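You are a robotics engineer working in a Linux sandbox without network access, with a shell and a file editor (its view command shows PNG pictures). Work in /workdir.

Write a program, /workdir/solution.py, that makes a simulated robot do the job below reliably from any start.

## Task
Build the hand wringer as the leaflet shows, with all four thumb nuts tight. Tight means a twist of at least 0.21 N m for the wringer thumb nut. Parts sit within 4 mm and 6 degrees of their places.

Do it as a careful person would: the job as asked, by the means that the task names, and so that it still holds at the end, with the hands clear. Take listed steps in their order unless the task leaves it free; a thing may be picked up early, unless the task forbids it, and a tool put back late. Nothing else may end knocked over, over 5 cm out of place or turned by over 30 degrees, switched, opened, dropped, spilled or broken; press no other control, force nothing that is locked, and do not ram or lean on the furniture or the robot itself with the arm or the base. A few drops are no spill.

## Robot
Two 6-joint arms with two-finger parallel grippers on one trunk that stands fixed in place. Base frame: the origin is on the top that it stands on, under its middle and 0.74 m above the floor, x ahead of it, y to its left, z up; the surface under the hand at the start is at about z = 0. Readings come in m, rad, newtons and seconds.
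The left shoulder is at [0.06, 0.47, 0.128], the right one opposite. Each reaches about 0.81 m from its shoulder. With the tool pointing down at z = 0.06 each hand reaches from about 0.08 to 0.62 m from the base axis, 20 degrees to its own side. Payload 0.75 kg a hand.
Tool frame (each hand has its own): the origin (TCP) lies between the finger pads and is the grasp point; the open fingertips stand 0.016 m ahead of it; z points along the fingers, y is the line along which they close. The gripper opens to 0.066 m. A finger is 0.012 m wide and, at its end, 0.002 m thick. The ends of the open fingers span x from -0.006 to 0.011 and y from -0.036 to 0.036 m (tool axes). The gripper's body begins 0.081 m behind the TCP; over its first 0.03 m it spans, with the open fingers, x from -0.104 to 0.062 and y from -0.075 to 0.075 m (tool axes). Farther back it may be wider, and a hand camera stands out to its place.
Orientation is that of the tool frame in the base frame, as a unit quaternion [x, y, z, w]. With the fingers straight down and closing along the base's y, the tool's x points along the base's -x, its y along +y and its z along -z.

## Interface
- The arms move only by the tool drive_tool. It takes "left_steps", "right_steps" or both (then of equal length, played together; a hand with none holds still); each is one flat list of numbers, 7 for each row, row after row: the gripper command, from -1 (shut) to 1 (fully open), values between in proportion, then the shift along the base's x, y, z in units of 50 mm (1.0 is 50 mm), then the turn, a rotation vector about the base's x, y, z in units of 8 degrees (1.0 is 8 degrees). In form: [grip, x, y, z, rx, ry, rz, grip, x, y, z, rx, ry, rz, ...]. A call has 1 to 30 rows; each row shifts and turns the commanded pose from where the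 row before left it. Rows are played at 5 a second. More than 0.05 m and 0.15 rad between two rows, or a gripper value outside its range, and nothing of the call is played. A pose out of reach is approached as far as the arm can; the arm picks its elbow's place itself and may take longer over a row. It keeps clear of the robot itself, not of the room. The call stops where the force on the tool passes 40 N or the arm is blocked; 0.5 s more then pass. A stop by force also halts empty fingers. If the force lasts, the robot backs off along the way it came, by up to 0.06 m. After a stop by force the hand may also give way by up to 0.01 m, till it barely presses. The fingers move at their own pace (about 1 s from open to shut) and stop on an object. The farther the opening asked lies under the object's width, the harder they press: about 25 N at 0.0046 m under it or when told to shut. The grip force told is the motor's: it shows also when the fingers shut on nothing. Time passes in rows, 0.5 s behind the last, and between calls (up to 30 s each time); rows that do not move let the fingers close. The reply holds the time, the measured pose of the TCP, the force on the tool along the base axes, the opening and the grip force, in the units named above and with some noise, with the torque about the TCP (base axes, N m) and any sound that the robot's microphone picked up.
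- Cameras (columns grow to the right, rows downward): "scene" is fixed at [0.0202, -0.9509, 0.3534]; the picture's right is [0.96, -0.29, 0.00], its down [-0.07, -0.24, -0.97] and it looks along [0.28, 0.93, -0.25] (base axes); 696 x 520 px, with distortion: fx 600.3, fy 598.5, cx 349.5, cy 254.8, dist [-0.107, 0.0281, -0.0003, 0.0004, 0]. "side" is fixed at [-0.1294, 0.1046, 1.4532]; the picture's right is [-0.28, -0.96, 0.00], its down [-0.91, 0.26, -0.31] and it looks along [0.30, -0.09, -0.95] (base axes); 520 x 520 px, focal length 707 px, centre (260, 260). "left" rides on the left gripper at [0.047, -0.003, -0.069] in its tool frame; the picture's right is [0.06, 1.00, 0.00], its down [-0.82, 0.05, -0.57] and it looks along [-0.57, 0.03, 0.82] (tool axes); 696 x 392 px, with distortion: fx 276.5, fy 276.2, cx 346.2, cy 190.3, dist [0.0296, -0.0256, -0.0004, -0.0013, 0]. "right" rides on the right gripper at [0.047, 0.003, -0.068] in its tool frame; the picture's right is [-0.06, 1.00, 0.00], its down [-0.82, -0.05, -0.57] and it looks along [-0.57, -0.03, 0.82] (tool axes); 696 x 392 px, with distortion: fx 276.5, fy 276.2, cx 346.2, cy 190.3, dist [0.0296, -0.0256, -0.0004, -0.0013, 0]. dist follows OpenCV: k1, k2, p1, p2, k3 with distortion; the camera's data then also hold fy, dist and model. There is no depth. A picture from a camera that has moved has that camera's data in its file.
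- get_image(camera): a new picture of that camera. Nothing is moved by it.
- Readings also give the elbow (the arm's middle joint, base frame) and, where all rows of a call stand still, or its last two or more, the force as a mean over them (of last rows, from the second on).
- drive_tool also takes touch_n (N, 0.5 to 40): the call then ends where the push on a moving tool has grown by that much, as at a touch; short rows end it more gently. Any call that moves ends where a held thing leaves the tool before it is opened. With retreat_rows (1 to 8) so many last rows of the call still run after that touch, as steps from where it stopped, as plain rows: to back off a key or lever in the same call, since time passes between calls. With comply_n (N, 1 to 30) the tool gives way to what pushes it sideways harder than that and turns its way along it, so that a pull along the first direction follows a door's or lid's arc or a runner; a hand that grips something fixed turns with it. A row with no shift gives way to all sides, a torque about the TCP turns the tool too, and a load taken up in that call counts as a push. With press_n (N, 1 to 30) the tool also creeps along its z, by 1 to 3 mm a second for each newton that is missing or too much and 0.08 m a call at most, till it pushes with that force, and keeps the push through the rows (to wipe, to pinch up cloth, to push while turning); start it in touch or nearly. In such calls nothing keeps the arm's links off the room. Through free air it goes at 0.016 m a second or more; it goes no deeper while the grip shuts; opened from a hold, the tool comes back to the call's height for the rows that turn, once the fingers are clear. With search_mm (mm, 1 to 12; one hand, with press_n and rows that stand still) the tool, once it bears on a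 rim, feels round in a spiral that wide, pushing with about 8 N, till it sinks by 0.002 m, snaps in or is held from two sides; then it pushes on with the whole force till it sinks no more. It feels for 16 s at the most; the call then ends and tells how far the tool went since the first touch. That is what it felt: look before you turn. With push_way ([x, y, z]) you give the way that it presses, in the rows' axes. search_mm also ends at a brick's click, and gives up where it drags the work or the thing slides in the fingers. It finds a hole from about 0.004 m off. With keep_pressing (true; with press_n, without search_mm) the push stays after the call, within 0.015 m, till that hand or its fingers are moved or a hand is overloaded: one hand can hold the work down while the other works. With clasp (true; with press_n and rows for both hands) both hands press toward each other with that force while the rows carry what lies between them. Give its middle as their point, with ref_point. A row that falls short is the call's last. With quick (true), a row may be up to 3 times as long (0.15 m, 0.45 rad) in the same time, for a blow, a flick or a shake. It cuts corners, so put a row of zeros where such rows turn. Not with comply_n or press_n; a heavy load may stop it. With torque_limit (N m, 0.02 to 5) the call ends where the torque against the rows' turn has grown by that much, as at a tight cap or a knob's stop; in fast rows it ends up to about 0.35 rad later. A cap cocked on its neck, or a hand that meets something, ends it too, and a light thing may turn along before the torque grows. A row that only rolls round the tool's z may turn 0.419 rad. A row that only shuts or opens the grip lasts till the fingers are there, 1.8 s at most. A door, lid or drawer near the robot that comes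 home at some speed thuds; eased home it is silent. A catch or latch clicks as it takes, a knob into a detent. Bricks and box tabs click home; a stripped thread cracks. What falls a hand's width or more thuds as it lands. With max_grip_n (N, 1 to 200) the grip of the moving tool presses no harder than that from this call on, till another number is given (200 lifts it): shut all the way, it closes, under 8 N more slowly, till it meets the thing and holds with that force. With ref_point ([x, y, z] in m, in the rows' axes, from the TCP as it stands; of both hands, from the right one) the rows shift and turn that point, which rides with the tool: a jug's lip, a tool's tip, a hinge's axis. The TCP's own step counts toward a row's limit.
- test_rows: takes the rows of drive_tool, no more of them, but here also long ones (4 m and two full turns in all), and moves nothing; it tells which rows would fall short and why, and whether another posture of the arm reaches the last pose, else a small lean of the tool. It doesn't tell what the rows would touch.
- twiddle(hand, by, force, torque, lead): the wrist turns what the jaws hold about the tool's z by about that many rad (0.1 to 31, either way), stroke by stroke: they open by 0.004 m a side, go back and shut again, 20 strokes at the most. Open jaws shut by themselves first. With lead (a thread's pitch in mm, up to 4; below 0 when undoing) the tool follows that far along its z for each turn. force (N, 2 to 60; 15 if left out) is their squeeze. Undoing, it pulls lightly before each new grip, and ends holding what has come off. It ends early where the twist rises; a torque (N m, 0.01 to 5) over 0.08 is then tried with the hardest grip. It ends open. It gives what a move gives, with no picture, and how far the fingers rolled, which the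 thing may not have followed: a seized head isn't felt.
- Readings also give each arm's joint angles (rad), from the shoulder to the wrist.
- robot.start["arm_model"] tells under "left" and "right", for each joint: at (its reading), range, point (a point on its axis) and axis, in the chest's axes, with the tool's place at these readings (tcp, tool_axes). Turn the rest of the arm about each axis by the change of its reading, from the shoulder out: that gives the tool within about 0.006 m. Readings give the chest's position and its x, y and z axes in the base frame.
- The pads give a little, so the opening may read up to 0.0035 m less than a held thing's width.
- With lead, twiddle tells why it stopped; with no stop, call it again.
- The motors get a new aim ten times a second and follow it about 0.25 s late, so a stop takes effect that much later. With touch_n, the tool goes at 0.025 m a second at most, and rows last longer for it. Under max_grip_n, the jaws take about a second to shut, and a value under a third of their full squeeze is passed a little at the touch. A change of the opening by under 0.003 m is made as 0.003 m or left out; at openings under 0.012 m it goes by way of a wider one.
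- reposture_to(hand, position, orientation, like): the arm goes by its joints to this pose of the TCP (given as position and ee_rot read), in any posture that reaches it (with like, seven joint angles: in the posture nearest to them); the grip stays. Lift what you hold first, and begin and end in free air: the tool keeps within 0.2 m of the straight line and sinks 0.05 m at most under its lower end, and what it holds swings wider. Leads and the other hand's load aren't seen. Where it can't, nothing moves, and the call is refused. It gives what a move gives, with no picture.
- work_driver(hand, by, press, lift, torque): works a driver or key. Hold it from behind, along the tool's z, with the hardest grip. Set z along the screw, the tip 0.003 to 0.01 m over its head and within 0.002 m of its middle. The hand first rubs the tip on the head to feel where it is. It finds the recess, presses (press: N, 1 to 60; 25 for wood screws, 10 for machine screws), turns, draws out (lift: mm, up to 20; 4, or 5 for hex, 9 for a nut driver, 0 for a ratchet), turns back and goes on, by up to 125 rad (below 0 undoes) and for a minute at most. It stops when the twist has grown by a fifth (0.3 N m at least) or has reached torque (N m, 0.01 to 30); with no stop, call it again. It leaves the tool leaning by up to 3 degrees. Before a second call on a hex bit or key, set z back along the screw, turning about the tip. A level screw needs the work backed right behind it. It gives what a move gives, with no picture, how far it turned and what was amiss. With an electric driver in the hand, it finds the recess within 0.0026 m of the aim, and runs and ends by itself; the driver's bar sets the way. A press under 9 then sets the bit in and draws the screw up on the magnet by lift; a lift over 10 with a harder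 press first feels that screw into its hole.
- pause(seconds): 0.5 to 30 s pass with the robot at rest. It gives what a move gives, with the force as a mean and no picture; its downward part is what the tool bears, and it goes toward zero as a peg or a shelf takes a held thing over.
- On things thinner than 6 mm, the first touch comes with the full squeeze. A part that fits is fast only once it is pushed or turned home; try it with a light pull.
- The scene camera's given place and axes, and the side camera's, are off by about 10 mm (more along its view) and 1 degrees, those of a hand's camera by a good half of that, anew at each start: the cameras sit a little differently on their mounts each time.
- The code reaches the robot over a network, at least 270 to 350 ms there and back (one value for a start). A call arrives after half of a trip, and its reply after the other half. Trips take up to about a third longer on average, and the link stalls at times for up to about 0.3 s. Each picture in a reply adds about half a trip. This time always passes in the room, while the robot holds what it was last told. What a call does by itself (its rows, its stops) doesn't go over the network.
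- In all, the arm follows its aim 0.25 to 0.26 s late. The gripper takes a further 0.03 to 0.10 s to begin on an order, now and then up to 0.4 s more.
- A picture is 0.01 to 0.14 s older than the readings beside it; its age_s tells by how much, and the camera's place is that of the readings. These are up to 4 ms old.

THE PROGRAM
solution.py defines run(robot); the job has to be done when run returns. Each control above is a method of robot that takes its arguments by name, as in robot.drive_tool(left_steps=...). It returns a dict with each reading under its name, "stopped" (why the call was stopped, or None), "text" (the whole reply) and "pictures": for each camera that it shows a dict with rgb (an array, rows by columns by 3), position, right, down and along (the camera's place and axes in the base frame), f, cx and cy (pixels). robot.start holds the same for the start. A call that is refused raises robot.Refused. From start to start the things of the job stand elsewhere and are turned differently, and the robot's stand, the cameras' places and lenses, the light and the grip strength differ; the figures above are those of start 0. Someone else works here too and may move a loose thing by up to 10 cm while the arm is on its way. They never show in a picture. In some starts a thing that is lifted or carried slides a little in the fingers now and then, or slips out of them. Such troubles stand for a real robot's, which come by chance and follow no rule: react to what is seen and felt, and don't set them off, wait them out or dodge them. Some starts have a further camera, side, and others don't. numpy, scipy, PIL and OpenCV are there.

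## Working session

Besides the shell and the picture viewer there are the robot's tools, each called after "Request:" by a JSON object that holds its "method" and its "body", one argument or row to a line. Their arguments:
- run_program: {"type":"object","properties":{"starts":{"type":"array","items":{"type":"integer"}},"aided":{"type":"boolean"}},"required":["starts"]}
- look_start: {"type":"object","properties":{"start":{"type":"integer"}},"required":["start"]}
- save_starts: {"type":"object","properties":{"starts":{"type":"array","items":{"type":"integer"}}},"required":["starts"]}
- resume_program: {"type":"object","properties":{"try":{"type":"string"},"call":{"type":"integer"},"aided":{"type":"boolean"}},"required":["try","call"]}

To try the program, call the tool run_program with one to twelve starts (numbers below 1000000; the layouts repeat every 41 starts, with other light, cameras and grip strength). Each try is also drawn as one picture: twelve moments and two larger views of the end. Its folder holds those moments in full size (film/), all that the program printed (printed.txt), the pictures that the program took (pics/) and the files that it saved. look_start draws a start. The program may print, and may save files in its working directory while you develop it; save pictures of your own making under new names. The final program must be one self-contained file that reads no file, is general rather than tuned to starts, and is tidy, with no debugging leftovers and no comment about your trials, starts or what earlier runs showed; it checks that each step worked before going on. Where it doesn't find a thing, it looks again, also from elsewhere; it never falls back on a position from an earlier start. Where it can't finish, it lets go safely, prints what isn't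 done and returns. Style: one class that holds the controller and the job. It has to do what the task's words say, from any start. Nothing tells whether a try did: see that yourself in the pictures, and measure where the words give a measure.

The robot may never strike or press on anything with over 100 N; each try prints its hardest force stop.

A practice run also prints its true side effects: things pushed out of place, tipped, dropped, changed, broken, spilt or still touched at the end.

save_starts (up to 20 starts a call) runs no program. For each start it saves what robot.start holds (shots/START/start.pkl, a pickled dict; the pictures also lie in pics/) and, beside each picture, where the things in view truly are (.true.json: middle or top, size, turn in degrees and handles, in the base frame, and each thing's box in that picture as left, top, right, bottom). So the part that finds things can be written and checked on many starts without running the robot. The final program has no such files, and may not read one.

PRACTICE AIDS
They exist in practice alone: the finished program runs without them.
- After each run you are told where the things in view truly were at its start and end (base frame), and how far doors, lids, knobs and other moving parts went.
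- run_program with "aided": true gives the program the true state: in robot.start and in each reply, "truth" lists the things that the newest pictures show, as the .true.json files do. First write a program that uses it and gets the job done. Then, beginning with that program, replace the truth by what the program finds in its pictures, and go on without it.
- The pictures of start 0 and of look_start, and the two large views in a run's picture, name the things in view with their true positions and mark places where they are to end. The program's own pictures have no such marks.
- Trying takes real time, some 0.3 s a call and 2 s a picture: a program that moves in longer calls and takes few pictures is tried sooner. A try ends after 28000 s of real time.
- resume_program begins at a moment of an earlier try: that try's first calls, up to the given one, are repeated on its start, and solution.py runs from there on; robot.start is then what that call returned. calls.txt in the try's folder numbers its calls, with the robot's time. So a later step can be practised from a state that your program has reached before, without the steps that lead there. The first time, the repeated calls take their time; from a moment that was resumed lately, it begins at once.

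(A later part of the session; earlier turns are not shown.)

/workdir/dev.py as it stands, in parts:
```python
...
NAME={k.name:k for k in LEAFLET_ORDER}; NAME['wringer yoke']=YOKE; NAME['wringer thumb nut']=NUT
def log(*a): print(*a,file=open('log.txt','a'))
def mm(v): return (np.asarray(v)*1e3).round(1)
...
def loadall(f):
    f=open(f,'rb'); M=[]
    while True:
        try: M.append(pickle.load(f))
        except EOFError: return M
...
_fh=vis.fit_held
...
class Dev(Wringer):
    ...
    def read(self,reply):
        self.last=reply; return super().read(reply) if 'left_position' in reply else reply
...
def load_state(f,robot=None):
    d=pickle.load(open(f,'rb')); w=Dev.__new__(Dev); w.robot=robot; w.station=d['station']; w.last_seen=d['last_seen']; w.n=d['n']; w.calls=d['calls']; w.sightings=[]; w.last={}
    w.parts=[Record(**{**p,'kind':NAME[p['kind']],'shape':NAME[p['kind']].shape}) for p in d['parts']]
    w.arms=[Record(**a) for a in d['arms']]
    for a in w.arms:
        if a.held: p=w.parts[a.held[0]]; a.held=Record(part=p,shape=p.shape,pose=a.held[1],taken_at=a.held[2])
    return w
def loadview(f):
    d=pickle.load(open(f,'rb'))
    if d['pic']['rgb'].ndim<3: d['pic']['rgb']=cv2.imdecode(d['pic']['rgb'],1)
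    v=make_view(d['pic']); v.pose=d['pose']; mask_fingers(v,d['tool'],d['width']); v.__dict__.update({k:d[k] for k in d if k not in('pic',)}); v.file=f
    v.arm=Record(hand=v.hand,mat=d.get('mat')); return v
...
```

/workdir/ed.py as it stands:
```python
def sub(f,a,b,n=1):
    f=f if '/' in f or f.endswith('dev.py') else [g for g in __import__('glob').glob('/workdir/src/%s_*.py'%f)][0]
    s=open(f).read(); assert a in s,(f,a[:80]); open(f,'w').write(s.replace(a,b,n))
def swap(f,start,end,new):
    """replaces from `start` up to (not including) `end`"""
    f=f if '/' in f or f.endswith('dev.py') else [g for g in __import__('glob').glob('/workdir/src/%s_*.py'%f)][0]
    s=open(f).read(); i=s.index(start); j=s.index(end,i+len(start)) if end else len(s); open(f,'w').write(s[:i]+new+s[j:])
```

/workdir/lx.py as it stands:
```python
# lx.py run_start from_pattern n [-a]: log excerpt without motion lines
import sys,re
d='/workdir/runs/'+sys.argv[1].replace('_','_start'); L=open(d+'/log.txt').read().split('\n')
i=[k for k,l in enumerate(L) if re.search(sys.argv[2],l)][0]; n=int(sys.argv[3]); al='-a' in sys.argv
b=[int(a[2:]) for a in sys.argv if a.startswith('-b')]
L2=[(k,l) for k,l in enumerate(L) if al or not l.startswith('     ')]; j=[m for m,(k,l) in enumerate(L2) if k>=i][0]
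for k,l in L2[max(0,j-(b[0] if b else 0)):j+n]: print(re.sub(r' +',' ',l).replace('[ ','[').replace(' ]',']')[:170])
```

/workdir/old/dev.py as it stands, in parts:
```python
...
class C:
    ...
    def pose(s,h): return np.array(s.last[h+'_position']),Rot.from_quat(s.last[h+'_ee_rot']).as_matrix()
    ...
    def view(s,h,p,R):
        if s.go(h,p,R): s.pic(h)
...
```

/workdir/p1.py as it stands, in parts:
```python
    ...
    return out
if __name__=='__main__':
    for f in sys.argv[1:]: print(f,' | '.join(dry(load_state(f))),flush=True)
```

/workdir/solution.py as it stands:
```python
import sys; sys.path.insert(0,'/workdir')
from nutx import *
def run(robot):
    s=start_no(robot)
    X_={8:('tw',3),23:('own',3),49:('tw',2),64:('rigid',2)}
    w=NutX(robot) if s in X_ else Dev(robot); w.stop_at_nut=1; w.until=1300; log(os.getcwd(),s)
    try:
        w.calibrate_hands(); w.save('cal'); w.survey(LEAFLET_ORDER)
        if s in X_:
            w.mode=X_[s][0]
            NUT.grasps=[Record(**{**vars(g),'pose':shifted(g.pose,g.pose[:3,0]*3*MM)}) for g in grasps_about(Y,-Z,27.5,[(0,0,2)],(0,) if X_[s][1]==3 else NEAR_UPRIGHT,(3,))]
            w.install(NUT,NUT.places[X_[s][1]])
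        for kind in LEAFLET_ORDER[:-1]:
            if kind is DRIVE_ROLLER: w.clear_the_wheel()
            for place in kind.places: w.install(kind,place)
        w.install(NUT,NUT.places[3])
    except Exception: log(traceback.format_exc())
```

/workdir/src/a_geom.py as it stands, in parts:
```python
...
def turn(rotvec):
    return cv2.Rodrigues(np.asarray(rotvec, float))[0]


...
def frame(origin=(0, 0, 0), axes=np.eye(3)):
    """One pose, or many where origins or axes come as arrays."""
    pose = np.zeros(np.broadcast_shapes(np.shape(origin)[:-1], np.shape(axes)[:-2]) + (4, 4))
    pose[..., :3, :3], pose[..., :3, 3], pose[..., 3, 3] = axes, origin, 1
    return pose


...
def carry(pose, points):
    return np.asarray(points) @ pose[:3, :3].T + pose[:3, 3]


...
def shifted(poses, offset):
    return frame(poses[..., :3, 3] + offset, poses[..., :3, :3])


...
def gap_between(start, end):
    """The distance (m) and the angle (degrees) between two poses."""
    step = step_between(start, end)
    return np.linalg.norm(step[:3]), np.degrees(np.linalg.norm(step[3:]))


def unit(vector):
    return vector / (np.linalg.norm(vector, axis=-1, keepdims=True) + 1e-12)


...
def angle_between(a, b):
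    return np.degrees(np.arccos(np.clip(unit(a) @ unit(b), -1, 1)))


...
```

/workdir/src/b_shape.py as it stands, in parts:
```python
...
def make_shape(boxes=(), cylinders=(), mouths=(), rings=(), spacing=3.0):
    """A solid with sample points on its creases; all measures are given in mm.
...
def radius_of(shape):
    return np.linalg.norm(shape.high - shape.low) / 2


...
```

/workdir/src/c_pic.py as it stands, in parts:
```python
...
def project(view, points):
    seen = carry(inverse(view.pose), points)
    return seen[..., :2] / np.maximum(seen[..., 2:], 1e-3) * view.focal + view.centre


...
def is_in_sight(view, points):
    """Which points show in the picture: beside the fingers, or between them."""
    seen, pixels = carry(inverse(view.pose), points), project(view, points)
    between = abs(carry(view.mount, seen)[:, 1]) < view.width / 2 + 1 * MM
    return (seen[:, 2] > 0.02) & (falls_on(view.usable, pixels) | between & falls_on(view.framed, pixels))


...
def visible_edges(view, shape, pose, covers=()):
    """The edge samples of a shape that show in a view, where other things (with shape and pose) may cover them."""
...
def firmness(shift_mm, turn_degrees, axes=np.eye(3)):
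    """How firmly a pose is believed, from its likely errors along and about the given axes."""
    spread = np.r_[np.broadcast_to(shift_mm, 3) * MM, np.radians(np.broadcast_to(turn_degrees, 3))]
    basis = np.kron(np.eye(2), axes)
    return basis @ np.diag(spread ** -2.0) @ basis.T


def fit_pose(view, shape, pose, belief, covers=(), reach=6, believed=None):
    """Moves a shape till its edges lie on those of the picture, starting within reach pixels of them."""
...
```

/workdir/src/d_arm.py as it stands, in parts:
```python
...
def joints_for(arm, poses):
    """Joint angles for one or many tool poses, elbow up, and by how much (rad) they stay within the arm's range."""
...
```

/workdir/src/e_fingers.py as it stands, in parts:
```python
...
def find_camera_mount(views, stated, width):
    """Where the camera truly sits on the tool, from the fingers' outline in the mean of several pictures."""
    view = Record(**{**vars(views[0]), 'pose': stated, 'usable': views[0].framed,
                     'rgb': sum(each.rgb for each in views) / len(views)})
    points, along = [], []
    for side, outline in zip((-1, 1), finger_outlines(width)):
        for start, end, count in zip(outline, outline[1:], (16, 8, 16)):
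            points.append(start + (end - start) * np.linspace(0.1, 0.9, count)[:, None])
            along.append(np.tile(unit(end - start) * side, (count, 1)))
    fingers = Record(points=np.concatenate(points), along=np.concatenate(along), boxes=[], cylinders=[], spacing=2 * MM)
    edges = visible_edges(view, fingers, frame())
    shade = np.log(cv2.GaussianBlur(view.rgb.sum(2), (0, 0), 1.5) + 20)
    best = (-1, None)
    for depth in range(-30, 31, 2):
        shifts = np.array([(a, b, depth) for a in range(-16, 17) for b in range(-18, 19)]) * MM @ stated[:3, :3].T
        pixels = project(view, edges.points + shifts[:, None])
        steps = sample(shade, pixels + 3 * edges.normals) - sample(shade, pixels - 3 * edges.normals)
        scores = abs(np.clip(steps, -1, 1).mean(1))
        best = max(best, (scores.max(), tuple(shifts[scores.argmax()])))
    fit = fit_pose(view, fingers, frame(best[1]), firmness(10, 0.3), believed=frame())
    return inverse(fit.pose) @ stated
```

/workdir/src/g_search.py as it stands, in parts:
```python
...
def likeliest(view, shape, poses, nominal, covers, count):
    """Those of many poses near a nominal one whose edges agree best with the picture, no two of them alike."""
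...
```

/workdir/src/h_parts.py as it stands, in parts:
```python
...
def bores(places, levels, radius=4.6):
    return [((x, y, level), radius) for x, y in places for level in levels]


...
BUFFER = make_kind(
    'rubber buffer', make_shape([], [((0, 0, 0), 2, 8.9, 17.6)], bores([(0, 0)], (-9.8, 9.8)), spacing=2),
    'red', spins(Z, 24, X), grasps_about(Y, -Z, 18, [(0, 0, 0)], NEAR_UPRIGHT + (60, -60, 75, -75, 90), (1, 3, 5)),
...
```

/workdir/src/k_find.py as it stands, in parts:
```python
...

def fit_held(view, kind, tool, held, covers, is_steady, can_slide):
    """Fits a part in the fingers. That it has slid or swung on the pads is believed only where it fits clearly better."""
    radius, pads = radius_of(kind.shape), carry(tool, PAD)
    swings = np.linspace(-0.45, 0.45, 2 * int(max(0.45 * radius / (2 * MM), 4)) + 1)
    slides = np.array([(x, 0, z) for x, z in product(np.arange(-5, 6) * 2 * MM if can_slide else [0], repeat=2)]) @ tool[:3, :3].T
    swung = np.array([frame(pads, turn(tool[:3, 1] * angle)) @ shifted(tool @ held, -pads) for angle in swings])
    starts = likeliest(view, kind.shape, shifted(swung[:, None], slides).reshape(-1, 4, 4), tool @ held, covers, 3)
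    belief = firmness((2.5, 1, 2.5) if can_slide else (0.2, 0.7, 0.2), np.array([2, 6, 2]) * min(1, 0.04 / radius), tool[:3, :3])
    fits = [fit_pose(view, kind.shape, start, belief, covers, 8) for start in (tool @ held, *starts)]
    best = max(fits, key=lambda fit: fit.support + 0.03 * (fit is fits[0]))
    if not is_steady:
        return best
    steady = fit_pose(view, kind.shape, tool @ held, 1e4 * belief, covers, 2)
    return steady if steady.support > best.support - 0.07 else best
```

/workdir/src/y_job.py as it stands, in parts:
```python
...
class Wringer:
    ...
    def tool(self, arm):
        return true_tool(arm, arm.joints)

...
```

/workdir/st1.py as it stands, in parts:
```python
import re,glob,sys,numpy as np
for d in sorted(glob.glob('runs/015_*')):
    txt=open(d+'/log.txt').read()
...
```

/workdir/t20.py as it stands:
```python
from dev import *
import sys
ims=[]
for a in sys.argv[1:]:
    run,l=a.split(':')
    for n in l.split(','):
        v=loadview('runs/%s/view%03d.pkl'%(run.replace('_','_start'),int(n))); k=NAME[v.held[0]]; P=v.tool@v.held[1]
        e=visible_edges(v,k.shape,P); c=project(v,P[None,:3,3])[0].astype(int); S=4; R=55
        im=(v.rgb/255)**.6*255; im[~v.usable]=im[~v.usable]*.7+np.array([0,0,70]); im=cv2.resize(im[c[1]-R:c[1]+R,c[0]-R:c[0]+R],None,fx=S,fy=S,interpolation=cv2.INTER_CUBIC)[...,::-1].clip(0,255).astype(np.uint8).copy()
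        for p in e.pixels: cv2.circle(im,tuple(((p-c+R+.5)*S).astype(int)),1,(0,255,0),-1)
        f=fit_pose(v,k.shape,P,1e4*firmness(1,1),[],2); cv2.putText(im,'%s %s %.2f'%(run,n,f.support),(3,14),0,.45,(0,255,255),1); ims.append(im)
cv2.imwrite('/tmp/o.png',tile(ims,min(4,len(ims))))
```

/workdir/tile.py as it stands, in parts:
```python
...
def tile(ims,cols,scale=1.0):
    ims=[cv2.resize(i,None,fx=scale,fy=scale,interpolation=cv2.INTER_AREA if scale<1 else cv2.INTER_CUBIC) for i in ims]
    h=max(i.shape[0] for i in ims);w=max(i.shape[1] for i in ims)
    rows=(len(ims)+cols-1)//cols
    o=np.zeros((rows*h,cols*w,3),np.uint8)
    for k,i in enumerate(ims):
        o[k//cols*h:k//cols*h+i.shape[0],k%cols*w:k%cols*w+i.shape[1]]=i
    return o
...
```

```bash
cd /workdir; python - <<'EOF'
from ed import *
sub('h',"make_shape([], [((0, 0, 0), 2, 8.9, 17.6)], bores([(0, 0)], (-9.8, 9.8)), spacing=2)","make_shape([], [((0, 0, 0), 2, 8.9, 17.6), ((0, 0, 0), 2, 4.6, 19.6)], bores([(0, 0)], (-9.8, 9.8)), spacing=2)")
sub('e',"boxes=[], cylinders=[], spacing","boxes=[], cylinders=[], mouths=[], spacing")
EOF
cat > mkbench.py <<'EOF'
# collects own-camera grip views with dead-reckoned belief and truth
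from dev import *
import glob,re,sys
B=[]
for d in sorted(sum([glob.glob('runs/%s_*'%r) for r in sys.argv[1:]],[])):
    L=open(d+'/log.txt').read().split('\n'); F=loadall(d+'/fits.pkl'); offs=[]
    for l in L:
        m=re.search(r'inplace v\d+ True.*T\[(.*?)\]',l)
        if m: offs.append(np.array(m.group(1).split(),float))
    first=None; hand=None
    for l in L:
        if l.startswith(' plan'): first=None; hand=l.split(' cost')[0].split()[-1][0]
        m=re.match(r'  grip v(\d+)(\w)',l)
        if m and m.group(2)==hand:
            f='%s/view%03d.pkl'%(d,int(m.group(1))); v=pickle.load(open(f,'rb')); new=first is None
            if new: first=v['held'][1]
            st=[t for t in v['truth'] if 'frame' in t['name'] or 'base' in t['name']]
            off=np.median(offs,axis=0)*MM if offs else None
            if off is not None: B.append((f,first,off,new))
pickle.dump(B,open('bench.pkl','wb')); print(len(B))
EOF
python mkbench.py 015
cat > bench.py <<'EOF'
from dev import *
import sys,dev
from multiprocessing import Pool
def one(b):
    f,first,off,new=b; v=loadview(f); k=NAME[v.held[0]]
    if len(sys.argv)>1 and not any(a in k.name for a in sys.argv[1].split(',')): return
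    T=[t for t in v.truth if NAME.get(t['name']) is k]
    if not T: return
    def err(P):
        c=carry(P,(k.shape.low+k.shape.high)/2); t=min(T,key=lambda t:np.linalg.norm(np.array(t['centre'])-c)); e=(np.array(t['centre'])-off-c)@v.tool[:3,:3]
        tl=min(angle_between(P[:3,2],Z),angle_between(P[:3,2],-Z)); tt=min(t['tilt'],180-t['tilt'])
        return np.r_[e*1e3,0 if 'roller' in k.name else tl-tt]
    covers=[Record(shape=STATION,pose=v.station)]
    fit=dev._fh(v,k,v.tool,first,covers)
    return f[5:].replace('start','').replace('/view',':')[:-4],k.name.split()[0],new,err(v.tool@first),err(fit.pose),fit.support,gap_between(fit.pose,v.tool@first)
if __name__=='__main__':
    R=[r for r in Pool(2).map(one,pickle.load(open('bench.pkl','rb'))) if r]
    pickle.dump(R,open('/tmp/R.pkl','wb'))
    for k in sorted({r[1] for r in R}):
        for new in (True,False):
            a=np.array([r[3] for r in R if r[1]==k and r[2]==new]); b=np.array([r[4] for r in R if r[1]==k and r[2]==new])
            if len(a): print(k,'first' if new else 'later',len(a),'dead',np.sqrt((a**2).mean(0)).round(1),'fit',np.sqrt((b**2).mean(0)).round(1),'med',np.median(abs(b),0).round(1),'sup %.2f'%np.median([r[5] for r in R if r[1]==k]))
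    if '-v' in sys.argv:
        for r in R:
            if np.linalg.norm(r[4]*(1,1,1,.5))>float(sys.argv[-1]): print(r[0],r[1],'*'*r[2],r[3].round(0),r[4].round(0),'%.2f'%r[5])
EOF
python - <<'EOF'
from ed import *
swap('k','def fit_held(','','''def fit_held(view, kind, tool, held, covers):
    """Fits a part in the fingers. The farther it would have slid or swung on the pads, the better it has to fit."""
    radius, pads, believed = radius_of(kind.shape), carry(tool, PAD), tool @ held
    swings = np.linspace(-0.45, 0.45, 2 * int(max(0.45 * radius / (2 * MM), 4)) + 1)
    slides = np.array([(x, 0, z) for x, z in product(np.arange(-5, 6) * 2 * MM, repeat=2)]) @ tool[:3, :3].T
    swung = np.array([frame(pads, turn(tool[:3, 1] * angle)) @ shifted(believed, -pads) for angle in swings])
    starts = likeliest(view, kind.shape, shifted(swung[:, None], slides).reshape(-1, 4, 4), believed, covers, 3)
    scale = min(1, 0.04 / radius)
    near, wide = (firmness((slide, 0.7, slide), np.array([1.5, swing, 1.5]) * scale, tool[:3, :3]) for slide, swing in ((0.5, 1.5), (2.5, 6)))
    fits = [fit_pose(view, kind.shape, believed, near, covers, 5)]
    fits += [fit_pose(view, kind.shape, start, wide, covers, 8) for start in (believed, *starts)]

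    def merit(fit):
        slid, swung = gap_between(believed, fit.pose)
        return fit.support - 0.05 * (fit is not fits[0]) - 6 * slid - 0.002 * swung

    return max(fits, key=merit)
''')
EOF
time python bench.py
```

```text
282
drip first 11 dead [2.1 1.5 1.7 0.8] fit [1.9 1.5 1.8 0.6] med [1.5 0.8 1.  0.5] sup 0.47
drip later 9 dead [2.3 1.  1.1 0.9] fit [2.4 1.  1.3 0.4] med [0.9 0.8 0.5 0.3] sup 0.47
drive first 15 dead [1.6 0.9 1.1 0. ] fit [1.4 0.9 0.8 0. ] med [1.3 0.6 0.5 0. ] sup 0.64
drive later 19 dead [1.6 1.  1.5 0. ] fit [1.7 1.  0.8 0. ] med [1.1 0.7 0.4 0. ] sup 0.64
pressure first 8 dead [1.7 0.6 1.6 0. ] fit [2.4 0.6 0.9 0. ] med [2.1 0.4 0.7 0. ] sup 0.76
pressure later 10 dead [3.  0.7 2.8 0. ] fit [4.  0.7 0.7 0. ] med [3.6 0.7 0.6 0. ] sup 0.76
rubber first 19 dead [3.  1.1 2.8 0.5] fit [3.  1.  4.4 2.8] med [1.7 0.4 2.5 0.5] sup 0.61
rubber later 77 dead [2.7 1.2 3.5 3.8] fit [1.6 1.  4.3 5.4] med [0.7 0.7 2.2 0.9] sup 0.61
short first 12 dead [2.9 1.3 1.  0.4] fit [2.5 1.3 0.8 0.6] med [1.2 1.1 0.7 0.5] sup 0.79
short later 29 dead [2.  0.9 1.2 0.5] fit [1.2 0.7 0.7 0.7] med [1.2 0.4 0.4 0.4] sup 0.79
tall first 18 dead [1.8 1.9 1.7 0.4] fit [1.3 1.9 1.  0.5] med [1.1 1.2 0.6 0.4] sup 0.75
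tall later 55 dead [1.7 1.3 1.8 3. ] fit [1.1 1.2 0.9 0.8] med [0.9 0.9 0.6 0.5] sup 0.75
real	0m35.217s
user	1m5.596s
sys	0m2.323s
```

```bash
cd /workdir; python bench.py rubber,pressure -v 4.5 | awk '{print}' | cut -c1-110 | sed 's/  */ /g' | awk 'NR<5 || NR%2==0' | head -34
```

```text
pressure first 8 dead [1.7 0.6 1.6 0. ] fit [2.4 0.6 0.9 0. ] med [2.1 0.4 0.7 0. ] sup 0.76
pressure later 10 dead [3. 0.7 2.8 0. ] fit [4. 0.7 0.7 0. ] med [3.6 0.7 0.6 0. ] sup 0.76
rubber first 19 dead [3. 1.1 2.8 0.5] fit [3. 1. 4.4 2.8] med [1.7 0.4 2.5 0.5] sup 0.61
rubber later 77 dead [2.7 1.2 3.5 3.8] fit [1.6 1. 4.3 5.4] med [0.7 0.7 2.2 0.9] sup 0.61
015_0:101 rubber [-2. 1. -2. -0.] [ 1. 1. -9. -1.] 0.55
015_0:103 rubber [-3. 1. -3. -0.] [ 1. 0. -2. 14.] 0.56
015_0:106 rubber [-3. 2. -3. 0.] [ 0. 1. -10. -16.] 0.64
015_0:114 rubber * [-2. 1. -2. -1.] [ 7. 0. -9. 10.] 0.46
015_0:119 rubber [-0. -3. -5. 0.] [ 0. -3. -4. 0.] 0.55
015_20:110 rubber [ 2. -1. -4. 0.] [ 3. -1. -4. -1.] 0.57
015_20:128 rubber [ 3. -0. -4. 14.] [ 0. -1. -5. -1.] 0.58
015_20:133 rubber [ 3. -0. -5. 3.] [-0. -0. -4. -6.] 0.50
015_20:146 rubber [ 7. 1. -7. 9.] [-0. 1. -7. -2.] 0.63
015_3:064 pressure [-4. 0. -3. 0.] [-5. 0. -1. 0.] 0.78
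015_3:080 pressure [-4. 1. -2. 0.] [-5. 1. -0. 0.] 0.75
015_6:114 rubber * [-4. -2. -5. -0.] [-4. -2. -5. -0.] 0.56
015_6:131 rubber * [-6. -0. -4. -0.] [-5. -0. -5. 5.] 0.50
015_9:093 rubber * [-2. 0. -3. 0.] [ 7. 0. -8. 5.] 0.55
015_9:095 rubber [-4. -0. -4. -0.] [ 4. -0. -7. 7.] 0.56
015_9:098 rubber [-4. 0. -4. 0.] [ 4. 0. -11. 7.] 0.62
015_9:115 rubber [-3. -1. -4. 0.] [-3. -1. -4. 0.] 0.45
015_9:118 rubber [-3. -2. -4. 0.] [ 0. -1. 1. -11.] 0.55
015_9:125 rubber * [-2. -1. -3. 0.] [ 2. -0. -6. 0.] 0.68
015_9:132 rubber [-2. -2. -4. -8.] [ 2. -1. -5. -2.] 0.67
```

```bash
cd /workdir; python lx.py 015_9 'grip v93' 2 -a -b9;  python lx.py 015_6 'grip v131' 2 -a -b9; python - <<'EOF'
from dev import *
for r,n in (('9',92),('9',93),('6',130),('6',131),('20',124),('20',125)):
    v=loadview(f'runs/015_start{r}/view{n:03d}.pkl'); F=[f for f in loadall(f'runs/015_start{r}/fits.pkl') if f[0]==n and 'rubber' in f[2]]
    P=F[0][3]; t=min([t for t in v.truth if 'rubber' in t['name']],key=lambda t:np.linalg.norm(np.array(t['centre'])-P[:3,3])); print(r,n,F[0][1],mm(P[:3,3]),t['centre'],t['size'],'tool',mm(v.tool[:3,3]),v.tool[:3,2].round(2),v.held and mm(v.held[1][:3,3]))
EOF
python t20.py 015_9:93 015_6:114,131 015_0:114
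```

```text
 view 92
 examine v92 rubber buffer True 0.92 [-0.8 1.8 -0.] [0. 0. 0.]
 l t=822 #326 n7 err [1.4 1.1 -2.5] [2.8 3.2 2.2 0.2 -2.1 0.5] [1.3 -4.5 2.4] w30.9 
 l t=824 #327 n6 err [-0. -0.7 2.2] [-0. -2.4 -2.6 -1.6 0.8 -2.4] [0.5 -1.6 2.9] w30.9 
 l t=826 #328 n6 err [-0.1 0.4 -0.3] [-0.1 1.7 -2.4 -0. 4.3 1.1] [-0.3 2.1 1.6] w30.9 
 l t=828 #329 n3 err [-0.4 0.1 -0.2] [-0.6 2.4 -4.4 -0. 5.6 0.7] [-2. 2.2 2.4] w30.9 
 l open 0.0 -> w15.3 f9.9
 l t=832 #331 n4 err [0.4 0.5 0.9] [0.7 -0.2 -2.7 0.4 4.6 -0.1] [-0.8 -0.5 -4.4] w15.3 
 view 93
 grip v93l 0.59 share 0.52 [-1.8 -0.3 -0.9] [-0.2 0.5 -0.1] T[2.3 0.8 2.9] t0
 l t=846 #334 n53 err [0.4 -0.5 0.7] [-0.1 12.3 -23.8 -2.3 16.8 -1.6] [-11.1 7.1 -5.3] w15.3 
 plan rubber buffer right cost 1.76 [400. -390.5 18.7] up [-0. -0. 1.] lean 38 w18 cpu 3.3
 r t=1226 #499 n14 err [-0.4 -0.7 1.2] [-2. 2.5 -5.1 1.2 11. 1.7] [-10.2 -1.9 -0.1] w30.0 
 view 130
 examine v130 rubber buffer True 0.98 [-0.8 0.9 0.2] [-0.2 0.1 -0.]
 r t=1229 #501 n7 err [0.1 -0.4 0.7] [-0.7 -5.5 4.4 -1.1 -5.4 0.5] [9.7 2.5 -1.7] w30.0 
 r t=1231 #502 n4 err [-1.1 0.4 -0.4] [0.5 -0.9 4.1 1.9 -1.3 0.2] [10. 1.7 -3.1] w30.0 
 r open 0.0 -> w14.2 f11.3
 r t=1235 #504 n4 err [-1. 1. -0.1] [2.2 2.2 -0.5 1.8 4.9 -3.2] [0. -0.8 -4.8] w14.2 
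 view 131
 grip v131r 0.63 share 0.65 [-2. -0.1 0.1] [-0.3 -0.3 -0.2] T[3. 0.1 0.9] t1
 r t=1247 #507 n40 err [-0. 1.1 1.3] [0.5 -3.9 6.5 1.9 -10.8 1.7] [-3.7 -7.7 -1.2] w14.2 
9 92 exam 0.92 True [323.6 -65.6  18.7] [0.325, -0.064, 0.019] [0.018, 0.018, 0.02] tool [307.  -64.2  76.9] [ 0.25 -0.05 -0.97] None
9 93 held 0.59 [322.7 -63.8  52.1] [0.325, -0.063, 0.055] [0.018, 0.018, 0.02] tool [320.2 -62.8  62.8] [ 0.25 -0.05 -0.97] [ 3.4  0.  11.9]
6 130 exam 0.98 True [ 399.2 -389.6   18.9] [0.402, -0.39, 0.019] [0.018, 0.018, 0.02] tool [ 440.5 -392.4   68.4] [-0.61  0.02 -0.79] None
6 131 held 0.63 [ 399.1 -388.1   53.1] [0.402, -0.388, 0.054] [0.018, 0.018, 0.02] tool [ 407.6 -387.9   63.1] [-0.62  0.02 -0.78] [ 2.3  0.  13.1]
20 124 exam 0.99 True [ 206.2 -140.3   19.2] [0.208, -0.143, 0.019] [0.018, 0.018, 0.02] tool [ 204.  -121.7   75.9] [-0.03 -0.26 -0.97] None
20 125 held 0.47 [ 206.9 -138.5   50.9] [0.207, -0.144, 0.06] [0.018, 0.018, 0.02] tool [ 206.4 -134.9   71.1] [-0.03 -0.27 -0.96] [ 2.6  0.  12.4]
```

View /tmp/o.png

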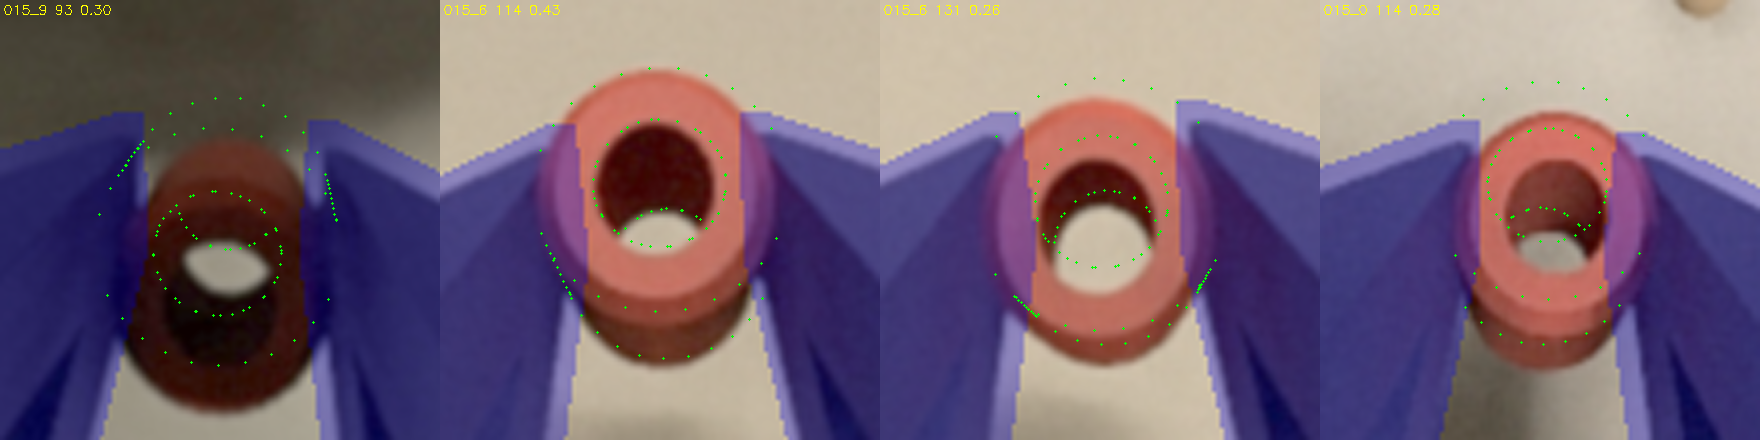

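```bash
cd /workdir; sed -n 328,333p runs/015_start9/calls.txt | cut -c1-260; ls runs/015_start9/pics | sed -n 183,186p; cat > t21.py <<'EOF'
from dev import *
import re,glob
# tool height after closing (from lift) against the planned one
for d in sorted(glob.glob('runs/015_*')):
    L=open(d+'/log.txt').read().split('\n'); F=loadall(d+'/fits.pkl'); out=[]
    for i,l in enumerate(L):
        m=re.match(r'  grip v(\d+)',l)
        if m and 'open 0.0' in L[i-3] and 'err' in L[i-2]:
            n=int(m.group(1)); v=pickle.load(open(d+'/view%03d.pkl'%n,'rb')); e=np.array(re.search(r'err \[(.*?)\]',L[i-2]).group(1).split(),float)*MM
            k=NAME[v['held'][0]]; P=min([p for q,p,f in v['parts'] if q==k.name and not f],key=lambda p:np.linalg.norm(p[:3,3]-v['tool'][:3,3]))
            d_=(v['tool']@v['held'][1])[:3,3]-e-LIFT*Z-P[:3,3]
            out.append('%s %s'%(k.name[:3],mm(d_).round(0).astype(int)))
    print(d[-7:],' '.join(out).replace('[ ','[').replace('  ',' '))
EOF
python t21.py | cut -c1-330
```

```text
328 826.2 s drive_tool
329 827.8 s drive_tool
330 830.3 s drive_tool
331 832.2 s drive_tool
332 832.5 s get_image
333 840.5 s drive_tool
349_right.json
349_right.png
353_right.json
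353_right.png
_start0 dri [0 -2 -1] dri [-2 0 -1] tal [1 0 -1] dri [0 3 -1] tal [-1 1 0] tal [0 0 -1] pre [0 3 0] sho [5 0 1] sho [3 0 0] sho [-1 0 0] rub [3 1 0] rub [3 0 0] rub [1 1 0] rub [1 3 1] rub [0 -2 -1]
_start1 dri [-1 -1 -1] dri [0 1 0] dri [0 0 0] dri [0 1 -1] dri [1 2 1]
_start2 dri [-2 -3 0] dri [-1 -2 0] tal [0 -1 0] tal [-1 0 -2] tal [0 -2 -1]
start20 dri [-2 -1 -1] dri [-2 -1 1] dri [-1 -1 0] dri [-1 -1 1] tal [0 0 0] tal [1 0 -2] pre [-2 -1 -1] sho [0 0 -1] sho [-2 -1 -1] sho [-1 0 0] rub [-1 0 -1] rub [-1 0 -2] rub [-2 -2 -1] rub [0 -1 2] rub [-4 2 -4]
start23 thu [0 -1 0]
_start3 dri [0 0 -2] dri [1 1 -2] tal [0 -1 0] tal [1 2 0] tal [2 0 0] pre [1 2 -1] pre [0 1 0] pre [0 2 0] pre [1 2 0]
start49 thu [0 -1 -1]
_start5 dri [-4 1 -1] dri [-2 -1 -1] dri [1 -1 0] dri [0 -1 0] dri [0 -1 -1] dri [0 -1 -1]
_start6 dri [1 -2 -1] dri [1 -2 -1] tal [0 0 -1] tal [0 -2 0] tal [1 -1 -1] tal [0 0 -1] pre [1 -1 -1] sho [0 0 0] sho [0 -1 -1] sho [-1 0 -1] rub [0 1 0] rub [0 0 -2] rub [-2 1 0] rub [0 1 1]
start64 thu [0 -1 0]
_start8 thu [0 0 0]
_start9 dri [1 1 0] dri [0 1 -1] tal [-1 0 -1] tal [0 1 0] tal [-1 -1 -1] pre [0 2 0] sho [0 0 0] sho [1 2 -1] sho [-1 -1 0] rub [2 1 -2] rub [0 -1 0] rub [0 -2 -2] rub [-1 -2 -1] rub [-2 0 -2]
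```

```bash
cd /workdir; python - <<'EOF'
from ed import *
sub('c',"< view.width / 2 + 1 * MM","< view.width / 2")
sub('/workdir/mkbench.py',"    for l in L:\n        if l.startswith(' plan')","    for i,l in enumerate(L):\n        if l.startswith(' plan')")
sub('/workdir/mkbench.py',"if new: first=v['held'][1]","""if new:
                first=v['held'][1]
                if d<'runs/016' and 'err' in L[i-2]:
                    e=np.array(re.search(r'err \\[(.*?)\\]',L[i-2]).group(1).split(),float)*MM; k=NAME[v['held'][0]]
                    P=min([p for q,p,f_ in v['parts'] if q==k.name and not f_],key=lambda p:np.linalg.norm(p[:3,3]-v['tool'][:3,3]))
                    first=shifted(first,-((v['tool']@first)[:3,3]-e-LIFT*Z-P[:3,3])@v['tool'][:3,:3]*(1,0,1))""")
EOF
python mkbench.py 015; python bench.py; cat > t22.py <<'EOF'
from dev import *
import sys,dev
B={b[0][5:].replace('start','').replace('/view',':')[:-4]:b for b in pickle.load(open('bench.pkl','rb'))}
R=[r for r in pickle.load(open('/tmp/R.pkl','rb')) if r[1]==sys.argv[1]]; R.sort(key=lambda r:-np.linalg.norm(r[4]*(1,1,1,.5))); ims=[]
for r in R[:int(sys.argv[2])*8:int(sys.argv[2])]:
    f,first,off,new=B[r[0]]; v=loadview(f); k=NAME[v.held[0]]; fit=dev._fh(v,k,v.tool,first,[Record(shape=STATION,pose=v.station)])
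    c=project(v,fit.pose[None,:3,3])[0].astype(int); S=3; R_=50
    im=(v.rgb/255)**.6*255; im=cv2.resize(im[c[1]-R_:c[1]+R_,c[0]-R_:c[0]+R_],None,fx=S,fy=S,interpolation=cv2.INTER_CUBIC)[...,::-1].clip(0,255).astype(np.uint8).copy()
    for P,col in ((v.tool@first,(255,0,0)),(fit.pose,(0,255,0))):
        for p in visible_edges(v,k.shape,P).pixels: cv2.circle(im,tuple(((p-c+R_+.5)*S).astype(int)),1,col,-1)
    cv2.putText(im,'%s %s %.2f'%(r[0],r[4].round().astype(int),fit.support),(3,14),0,.45,(0,255,255),1); ims.append(im)
cv2.imwrite('/tmp/o.png',tile(ims,4))
EOF
python t22.py rubber 3
```

```text
282
drip first 11 dead [1.2 1.5 2.  0.8] fit [1.7 1.5 1.6 0.7] med [0.7 1.  1.1 0.6] sup 0.45
drip later 9 dead [1.4 1.  1.4 0.9] fit [1.3 1.  1.6 0.4] med [0.5 0.7 1.6 0.3] sup 0.45
drive first 15 dead [1.3 0.9 0.7 0. ] fit [1.6 0.8 0.9 0. ] med [1.  0.7 0.6 0. ] sup 0.63
drive later 19 dead [1.3 1.  1.2 0. ] fit [2.1 1.  0.9 0. ] med [1.2 0.7 0.6 0. ] sup 0.63
pressure first 8 dead [1.3 0.6 1.8 0. ] fit [2.2 0.6 0.9 0. ] med [1.9 0.4 0.7 0. ] sup 0.76
pressure later 10 dead [1.4 0.7 2.7 0. ] fit [3.9 0.7 0.6 0. ] med [3.5 0.7 0.5 0. ] sup 0.76
rubber first 19 dead [2.1 1.1 1.9 0.5] fit [2.  1.  1.8 0.5] med [0.8 0.4 1.  0.4] sup 0.63
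rubber later 77 dead [1.7 1.2 2.5 3.8] fit [1.2 1.  2.9 2.2] med [0.6 0.8 1.3 0.5] sup 0.63
short first 12 dead [2.5 1.3 0.7 0.4] fit [2.5 1.3 0.7 0.6] med [1.2 1.1 0.6 0.5] sup 0.80
short later 29 dead [1.1 0.9 0.7 0.5] fit [1.2 0.7 0.6 0.6] med [1.  0.4 0.3 0.4] sup 0.80
tall first 18 dead [1.2 1.9 1.  0.4] fit [1.3 1.9 1.  0.4] med [1.1 1.2 0.5 0.3] sup 0.74
tall later 55 dead [1.  1.3 1.5 3. ] fit [1.1 1.2 0.8 0.6] med [0.9 0.8 0.6 0.5] sup 0.74
```

View /tmp/o.png

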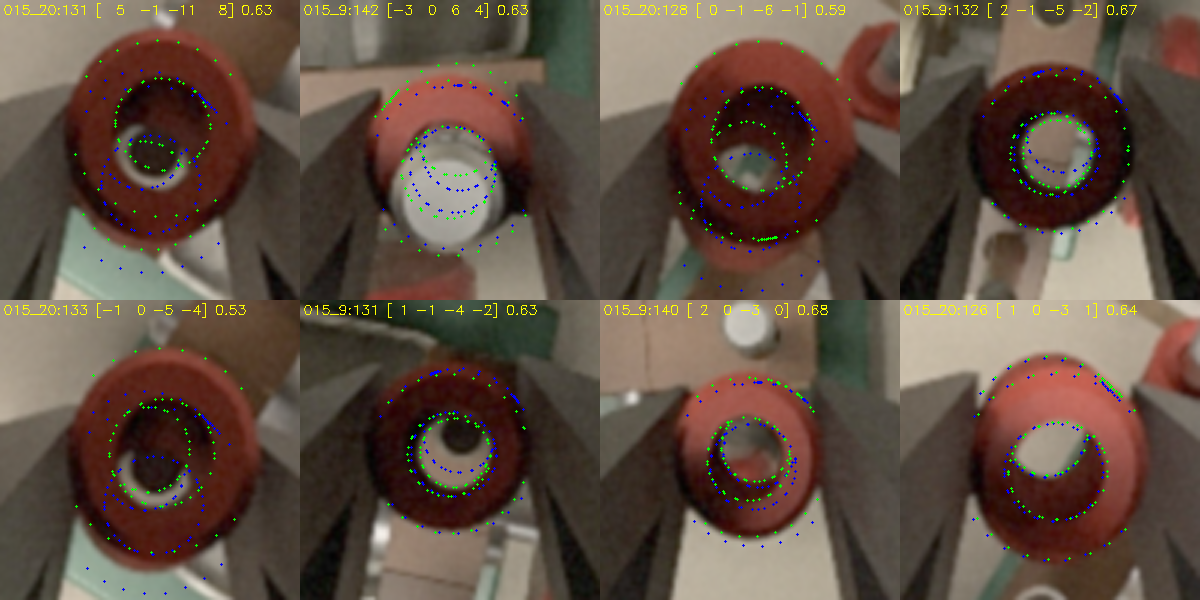

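```bash
cd /workdir; python lx.py 015_6 'STATE drive0' 62 | grep -v "examine\|confirm\|entry" | cut -c1-112 | awk 'NR>4' | head -48; python - <<'EOF'
from dev import *
import glob
for s in (6,9,20,0,3):
    last=None; out=[]
    for f in sorted(glob.glob(f'runs/015_start{s}/view*.pkl')):
        v=pickle.load(open(f,'rb')); t=[t for t in v['truth'] if t['name'] not in NAME and 'wring' in t['name']]
        if t:
            c=(*t[0]['centre'][:2],t[0].get('yaw'))
            if c!=last: out.append((v['n'],c)); last=c
    print(s,out)
EOF
```

```text
 aim v37 [1.9 2.1 0.1] [-0.1 0.3 0.1] lean 31 off [-0.1 -0.3 -6.4]
 grip v38r 0.68 share 0.59 [2.7 0.4 -1.8] [-0. 0. -0.2] T[-4.7 -1.8 -1.] t43
 grip v39r 0.67 share 0.53 [-0.5 -1.1 0.9] [0. 0. 0.3] T[-4.4 -1.3 0.4] t43
 grip v40r 0.67 share 0.49 [-0. -0. -0.2] [-0. -0.8 0.] T[-4.7 -1.6 0.4] t43
 lowered False [-0.3 -1.1 2.1] [-0.7 -0.1 -0.5]
 grip v41l 0.54 share 0.60 [0. 1.1 -0.1] [-0. 0.2 -0.1] T[-4.7 -0.1 -0.4] t43
 aim v41 [1.7 2.1 0.7] [-0.1 0.1 0.] lean 31 off [0.8 0.3 3.2]
 grip v42r 0.66 share 0.55 [0.8 0.2 -0.7] [-0. 0. -0.3] T[-5.3 -1.4 -1.2] t43
 grip v43r 0.68 share 0.53 [-0.5 -0.9 0.4] [0. -0.1 0.3] T[-4.6 -1.6 0.1] t43
 grip v44r 0.69 share 0.44 [-1.2 -0.4 -1.6] [0. 0.2 0.1] T[-3.9 -0.7 -2.1] t44
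 lowered True [-1.5 -0.9 2.2] [-0.1 -0.3 0.1]
 inplace v45 True 0.69 share 0.85 [-0.3 0. -0.] [-0.4 0. -0.2] T[-3. -0.8 -0.2] t11
STATE tall0 call 130 t 346 cpu 89
 plan tall bearing block right cost 5.25 [486.8 -429.4 29.2] up [-0. 0. 1.] lean 7 w20 cpu 2.1
 grip v47r 0.65 share 0.74 [-0. -0.4 -1.2] [-0.5 -0.1 0.1] T[2.9 -0. -1.4] t1
 relay to [236.1 1.8 29.3] up [0. 0. 1.] lean 8
 grip v48r 0.75 share 0.74 [-0. 0.4 -0.1] [0.2 -0. -0.1] T[-3. -1.2 -1.1] t0
 plan tall bearing block left cost 2.05 [236.4 1.4 30.2] up [-0. 0. 1.] lean 23 w20 cpu 2.5
 grip v51l 0.43 share 0.66 [4.5 0.3 -4.8] [0.4 7.4 -0.8] T[-6.9 -1.8 -4.7] t0
 grip v52l 0.48 share 0.67 [0.4 0.5 0.7] [-0.3 -0.2 -0.5] T[-7.2 0.1 -4.4] t7
 aim v52 [0.3 -1.1 -0.] [0.1 0.1 0.2] lean 15 off [-0.9 -25.4 -1.4]
 FEEL [-0.5 0.2 7.6] [-0.4 -0.5 -0.] -> [1.3 1.1 -11.] [0.6 0.9 0.5]
 grip v53l 0.55 share 0.62 [0.2 0.5 -0.8] [0. 0.7 0.7] T[-6.7 0.3 -3.7] t1
 grip v54l 0.72 share 0.49 [-2.7 0.1 2.1] [0.1 -0.2 0.2] T[-4.4 0. -0.8] t0
 lowered False [1.1 -0.3 3.6] [0.1 -0.2 0.4]
 grip v55l 0.73 share 0.65 [-0.3 0.3 0.2] [0.2 -0.3 0.] T[-4. 1.1 -0.1] t1
 aim v55 [0.2 -0.1 -1.5] [-0. 0.1 0.3] lean 15 off [-0.9 -23.5 -5.4]
 grip v56l 0.74 share 0.63 [0.4 0.2 -0.] [0.1 0.2 0.2] T[-4.8 1.3 -0.4] t1
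 grip v57l 0.73 share 0.50 [0.4 0. 0.7] [-0.5 2.2 -0.2] T[-6. 0.9 0.5] t1
 lowered False [1.8 -0.8 4.8] [-1. -2.7 0.4]
 grip v58l 0.71 share 0.65 [-1.1 -0. -0.5] [-0.1 -2.7 0.1] T[-4.5 1.7 -0.2] t2
 aim v58 [0.4 -1.2 -0.5] [0.4 0.2 0.2] lean 15 off [-0.9 -24.9 0.5]
 grip v59l 0.70 share 0.65 [0.2 -0.3 0.6] [0.1 -0.2 0.] T[-3.6 1.5 0.5] t1
 grip v60l 0.72 share 0.48 [0.4 0.1 -0.8] [0.2 0.9 -0.1] T[-4.9 0.5 -0.2] t1
 lowered False [0.8 -0.3 4.4] [-0.3 -1.4 0.2]
 grip v61l 0.72 share 0.66 [-0.1 0.1 0.1] [-0.1 -0.8 0.1] T[-4.7 1.6 -0.1] t0
 aim v61 [0.1 -0.4 -1.7] [0.1 0.1 0.3] lean 16 off [-2.2 -25.8 -1.4]
 FEEL [0.6 0.3 6.6] [-0.6 -0.4 0.1] -> [0.8 -1.2 1.] [-0.1 -0.1 0.3]
 grip v62l 0.74 share 0.66 [-0.5 0. 0.2] [-0.2 -0.1 0.1] T[-3.5 1.2 0.2] t1
 grip v63l 0.74 share 0.52 [0.2 -0.2 0.2] [0.1 -0.3 -0.2] T[-4.1 -0.1 -0.7] t0
 lowered False [1. -0.9 5.1] [-0.2 0.1 0.5]
 SETBACK the tall bearing block does not go into its place
 found tall bearing block [240.3 2.1 29.2] up [0. 0. 1.]
 plan tall bearing block left cost 2.05 [240.3 2.1 29.2] up [0. 0. 1.] lean 23 w20 cpu 3.3
 grip v69l 0.41 share 0.62 [3.6 0.2 -3.9] [0.5 5.4 0.5] T[-7.1 -2.2 -2.8] t1
 grip v70l 0.51 share 0.64 [-0.6 0.4 1.1] [0.4 -1.6 -0.2] T[-6. 0. -3.3] t5
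6 []
9 []
20 []
0 []
3 []
```

```bash
cd /workdir; python - <<'EOF'
from dev import *
import glob
last=None; out=[]
for f in sorted(glob.glob(f'runs/015_start6/view*.pkl'))[45:]:
    v=pickle.load(open(f,'rb')); t=[t for t in v['truth'] if 'drive' in t['name']]
    if t:
        c=(*t[0]['centre'][:2],t[0].get('yaw'))
        if c!=last: out.append((v['n'],c)); last=c
print(out)
EOF
python lx.py 015_6 'grip v131' 40 -a | cut -c1-125 | grep -v " view" | head -32
```

```text
[(46, (0.423, -0.014, -90.0)), (133, (0.417, -0.016, -86.0))]
 grip v131r 0.63 share 0.65 [-2. -0.1 0.1] [-0.3 -0.3 -0.2] T[3. 0.1 0.9] t1
 r t=1247 #507 n40 err [-0. 1.1 1.3] [0.5 -3.9 6.5 1.9 -10.8 1.7] [-3.7 -7.7 -1.2] w14.2 
 grip v132r 0.68 share 0.67 [0.4 -0.4 0.9] [-0.2 6.9 -0.2] T[-5.2 -2. 2.7] t1
 aim v132 [1. 0.2 0.3] [0. 0.1 -0.] lean 31 off [3.6 15.1 -0.2]
 r t=1250 #509 n4 err [0.9 1. -6.4] [0.2 -25.7 72.5 -1.6 -41. -4.3] [0.7 -0.1 0.1] w14.2 
 r t=1252 #510 n6 err [4.9 -2.7 -6.2] [-6.5 -43.7 106.6 -6.2 -55.1 -1.1] [4.1 4.7 3.7] w14.2 
 r t=1254 #511 n6 err [-3.5 0.5 6.9] [3.8 -15.1 8.3 3.7 -0.3 -8.] [-1.5 -3.8 1.8] w14.2 
 r t=1256 #512 n6 err [1.2 2.9 -12.] [1.7 -18.9 78.4 -2.3 -52.1 0.3] [4.9 7.1 0.6] w14.9 
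 r t=1259 #513 n7 err [-2.9 -2.9 0.4] [-1.8 -23.1 39.6 10.4 0.8 -5.6] [-0.7 -3. 1.4] w16.2 
 entry [-4.7 -5.1 -0.7] [-0.6 0.8 0.4]
 SETBACK a straight way is out of the right arm's reach
 r open 0.0 -> w16.2 f11.9
 r t=1265 #516 n38 err [35.7 443.3 56.1] [673.9 355.4 -916.1 171.9 -478.7 2398.7] [-9.1 -9.4 6.2] w16.2 
 !! #518 stopped in row 7 (right hand): the force on the tool passed its limit at 40 N (the readings are from after the stop)
 SETBACK the right arm was stopped: stopped in row 7 (right hand): the force on the tool passed its limit at 40 N (the readin
 r open 0.0 -> w16.2 f12.0
 r t=1279 #521 n36 err [-1.2 3.6 7.7] [7.6 -3.3 -16.2 5.8 33.1 6.7] [0.5 0.9 1.9] w16.2 U
 r t=1282 #522 n9 err [-1.2 0.2 0.5] [-1.2 1.3 -0.4 4.2 7.3 -2.5] [0.6 1.6 2.3] w16.2 
 r open 25.2 -> w25.1 f0.0
 r t=1285 #524 n4 err [-1.7 -0.3 -1.4] [-1.8 -2.4 10.3 3.4 -6.4 -4.9] [-9.1 -1.7 -0.3] w25.1 
 r t=1288 #525 n9 err [0.4 1.1 1.5] [-0.3 0.6 -6.6 4.9 0.6 5.6] [5.4 2.2 0.] w25.1 
 r open 66.0 -> w66.0 f0.1
 r t=1292 #528 n5 err [-1.1 0.1 -0.3] [3.1 -3.4 5.6 -2.6 -2.8 -5.6] [7.7 5.7 2.4] w66.0 
 r t=1297 #530 n14 err [0.5 0. -0.7] [-0.5 2. -0. 1.7 -1.1 -0.9] [-10.2 1.6 -3.6] w66.0 
 r t=1300 #532 n6 err [0.4 -1.4 -0.4] [-6.2 -0.6 2.2 2.4 -3.5 -1.8] [7.2 -1.8 2.9] w66.0 
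 found rubber buffer [398.4 -389.2 18.7] up [-0. -0. 1.]
 plan rubber buffer right cost 1.76 [398.4 -389.2 18.7] up [-0. -0. 1.] lean 38 w18 cpu 3.4
Traceback (most recent call last):
 File "solution.py", line 15, in run
 for place in kind.places: w.install(kind,place)
 ~~~~~~~~~^^^^^^^^^^^^
 File "/workdir/dev.py", line 97, in install
```

```bash
cd /workdir; python - <<'EOF'
from dev import *
w=load_state('runs/015_start6/state_rubber1.pkl'); A=w.arms[1]; print(A.upper,A.fore,A.last,A.bend,A.shoulder,A.limits.round(2).tolist())
for n in (131,132):
    v=pickle.load(open(f'runs/015_start6/view{n}.pkl','rb')); print(n,v['joints'].round(2),'fold %.2f'%(v['joints'][2]-A.bend),v['tool'][:3,2].round(2),mm(v['tool'][:3,3]))
for shift in (0,.05):
  for x in (.397,.453):
    for z in (.175,.215):
        out=[]
        for lean in (0,10,20,30,40,50):
            p=np.array([x,-.098+shift,z]); d=unit((p-A.shoulder)*(1,1,0)); zt=d*np.sin(np.radians(lean))-Z*np.cos(np.radians(lean)); y=np.cross(Z,d)
            q,s=joints_for(A,frame(p,np.c_[np.cross(y,zt),y,zt])); out.append('%.2f'%(q[2]-A.bend))
        print(shift,x,z,out)
EOF
grep -B3 "straight way" runs/015_start{2,9,20}/log.txt | grep -v view | cut -d/ -f2- | sed 's/log.txt//; s/  */ /g' | cut -c1-150
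```

```text
0.30590104609170593 0.30001469963986765 0.19973917993223064 0.19598112276180424 [ 0.06  -0.47   0.128] [[-3.05, 3.05], [-1.82, 1.22], [0.03, 3.11], [-3.05, 3.05], [-1.83, 2.2], [-3.05, 3.05]]
131 [0.2  0.56 1.46 0.04 1.77 0.14] fold 1.27 [-0.62  0.02 -0.78] [ 407.6 -387.9   63.1]
132 [1.01 0.83 0.46 0.14 1.21 2.78] fold 0.26 [ 0.16  0.6  -0.78] [401.2 105.5 212.4]
0 0.397 0.175 ['0.79', '1.03', '1.24', '1.43', '1.59', '1.74']
0 0.397 0.215 ['0.61', '0.89', '1.12', '1.32', '1.50', '1.65']
0 0.453 0.175 ['0.38', '0.76', '1.03', '1.24', '1.42', '1.58']
0 0.453 0.215 ['0.00', '0.58', '0.89', '1.13', '1.33', '1.50']
0.05 0.397 0.175 ['0.40', '0.77', '1.03', '1.25', '1.43', '1.59']
0.05 0.397 0.215 ['0.00', '0.59', '0.90', '1.13', '1.33', '1.50']
0.05 0.453 0.175 ['0.00', '0.39', '0.78', '1.04', '1.25', '1.42']
0.05 0.453 0.215 ['0.00', '0.00', '0.61', '0.92', '1.15', '1.34']
015_start2/- l t=278 #90 n7 err [0.2 0.2 0.2] [ 0.6 -1.8 2.5 -1. -0.9 5.8] [-6.1 16.1 0.3] w32.0 
015_start2/- l t=279 #91 n4 err [-0.1 0.6 -0.6] [ 0.4 0.2 0.2 -1.9 2.3 3.4] [-5.1 15. 1.2] w32.0 
015_start2/- l open 0.0 -> w19.1 f20.7
015_start2/: SETBACK a straight way is out of the left arm's reach
--
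015_start9/- r t=1085 #453 n5 err [ 1.6 2.8 -10.9] [ -1.6 -26.3 91.1 10.9 -55.2 13.3] [5.7 6.6 1.5] w14.4 
015_start9/- r t=1088 #454 n7 err [-1.5 -3.2 9. ] [ -0.3 -29.5 27. -3. -4.1 3.6] [-2.4 -3. 0.7] w14.4 
015_start9/- entry [-2.5 -4.7 8. ] [ 0.2 -0.4 -0.2]
015_start9/: SETBACK a straight way is out of the right arm's reach
--
015_start20/- l t=948 #397 n4 err [ 0.5 -0. -0.8] [ 0.1 6.9 -10.3 1.4 6.1 2.3] [ 13.2 -12.5 5.2] w14.5 
015_start20/- grip v111l 0.64 share 0.61 [-1.6 0.3 -1.8] [ 0.3 -21.2 0. ] T[-5.7 1.9 7.1] t9
015_start20/: SETBACK a straight way is out of the left arm's reach
```

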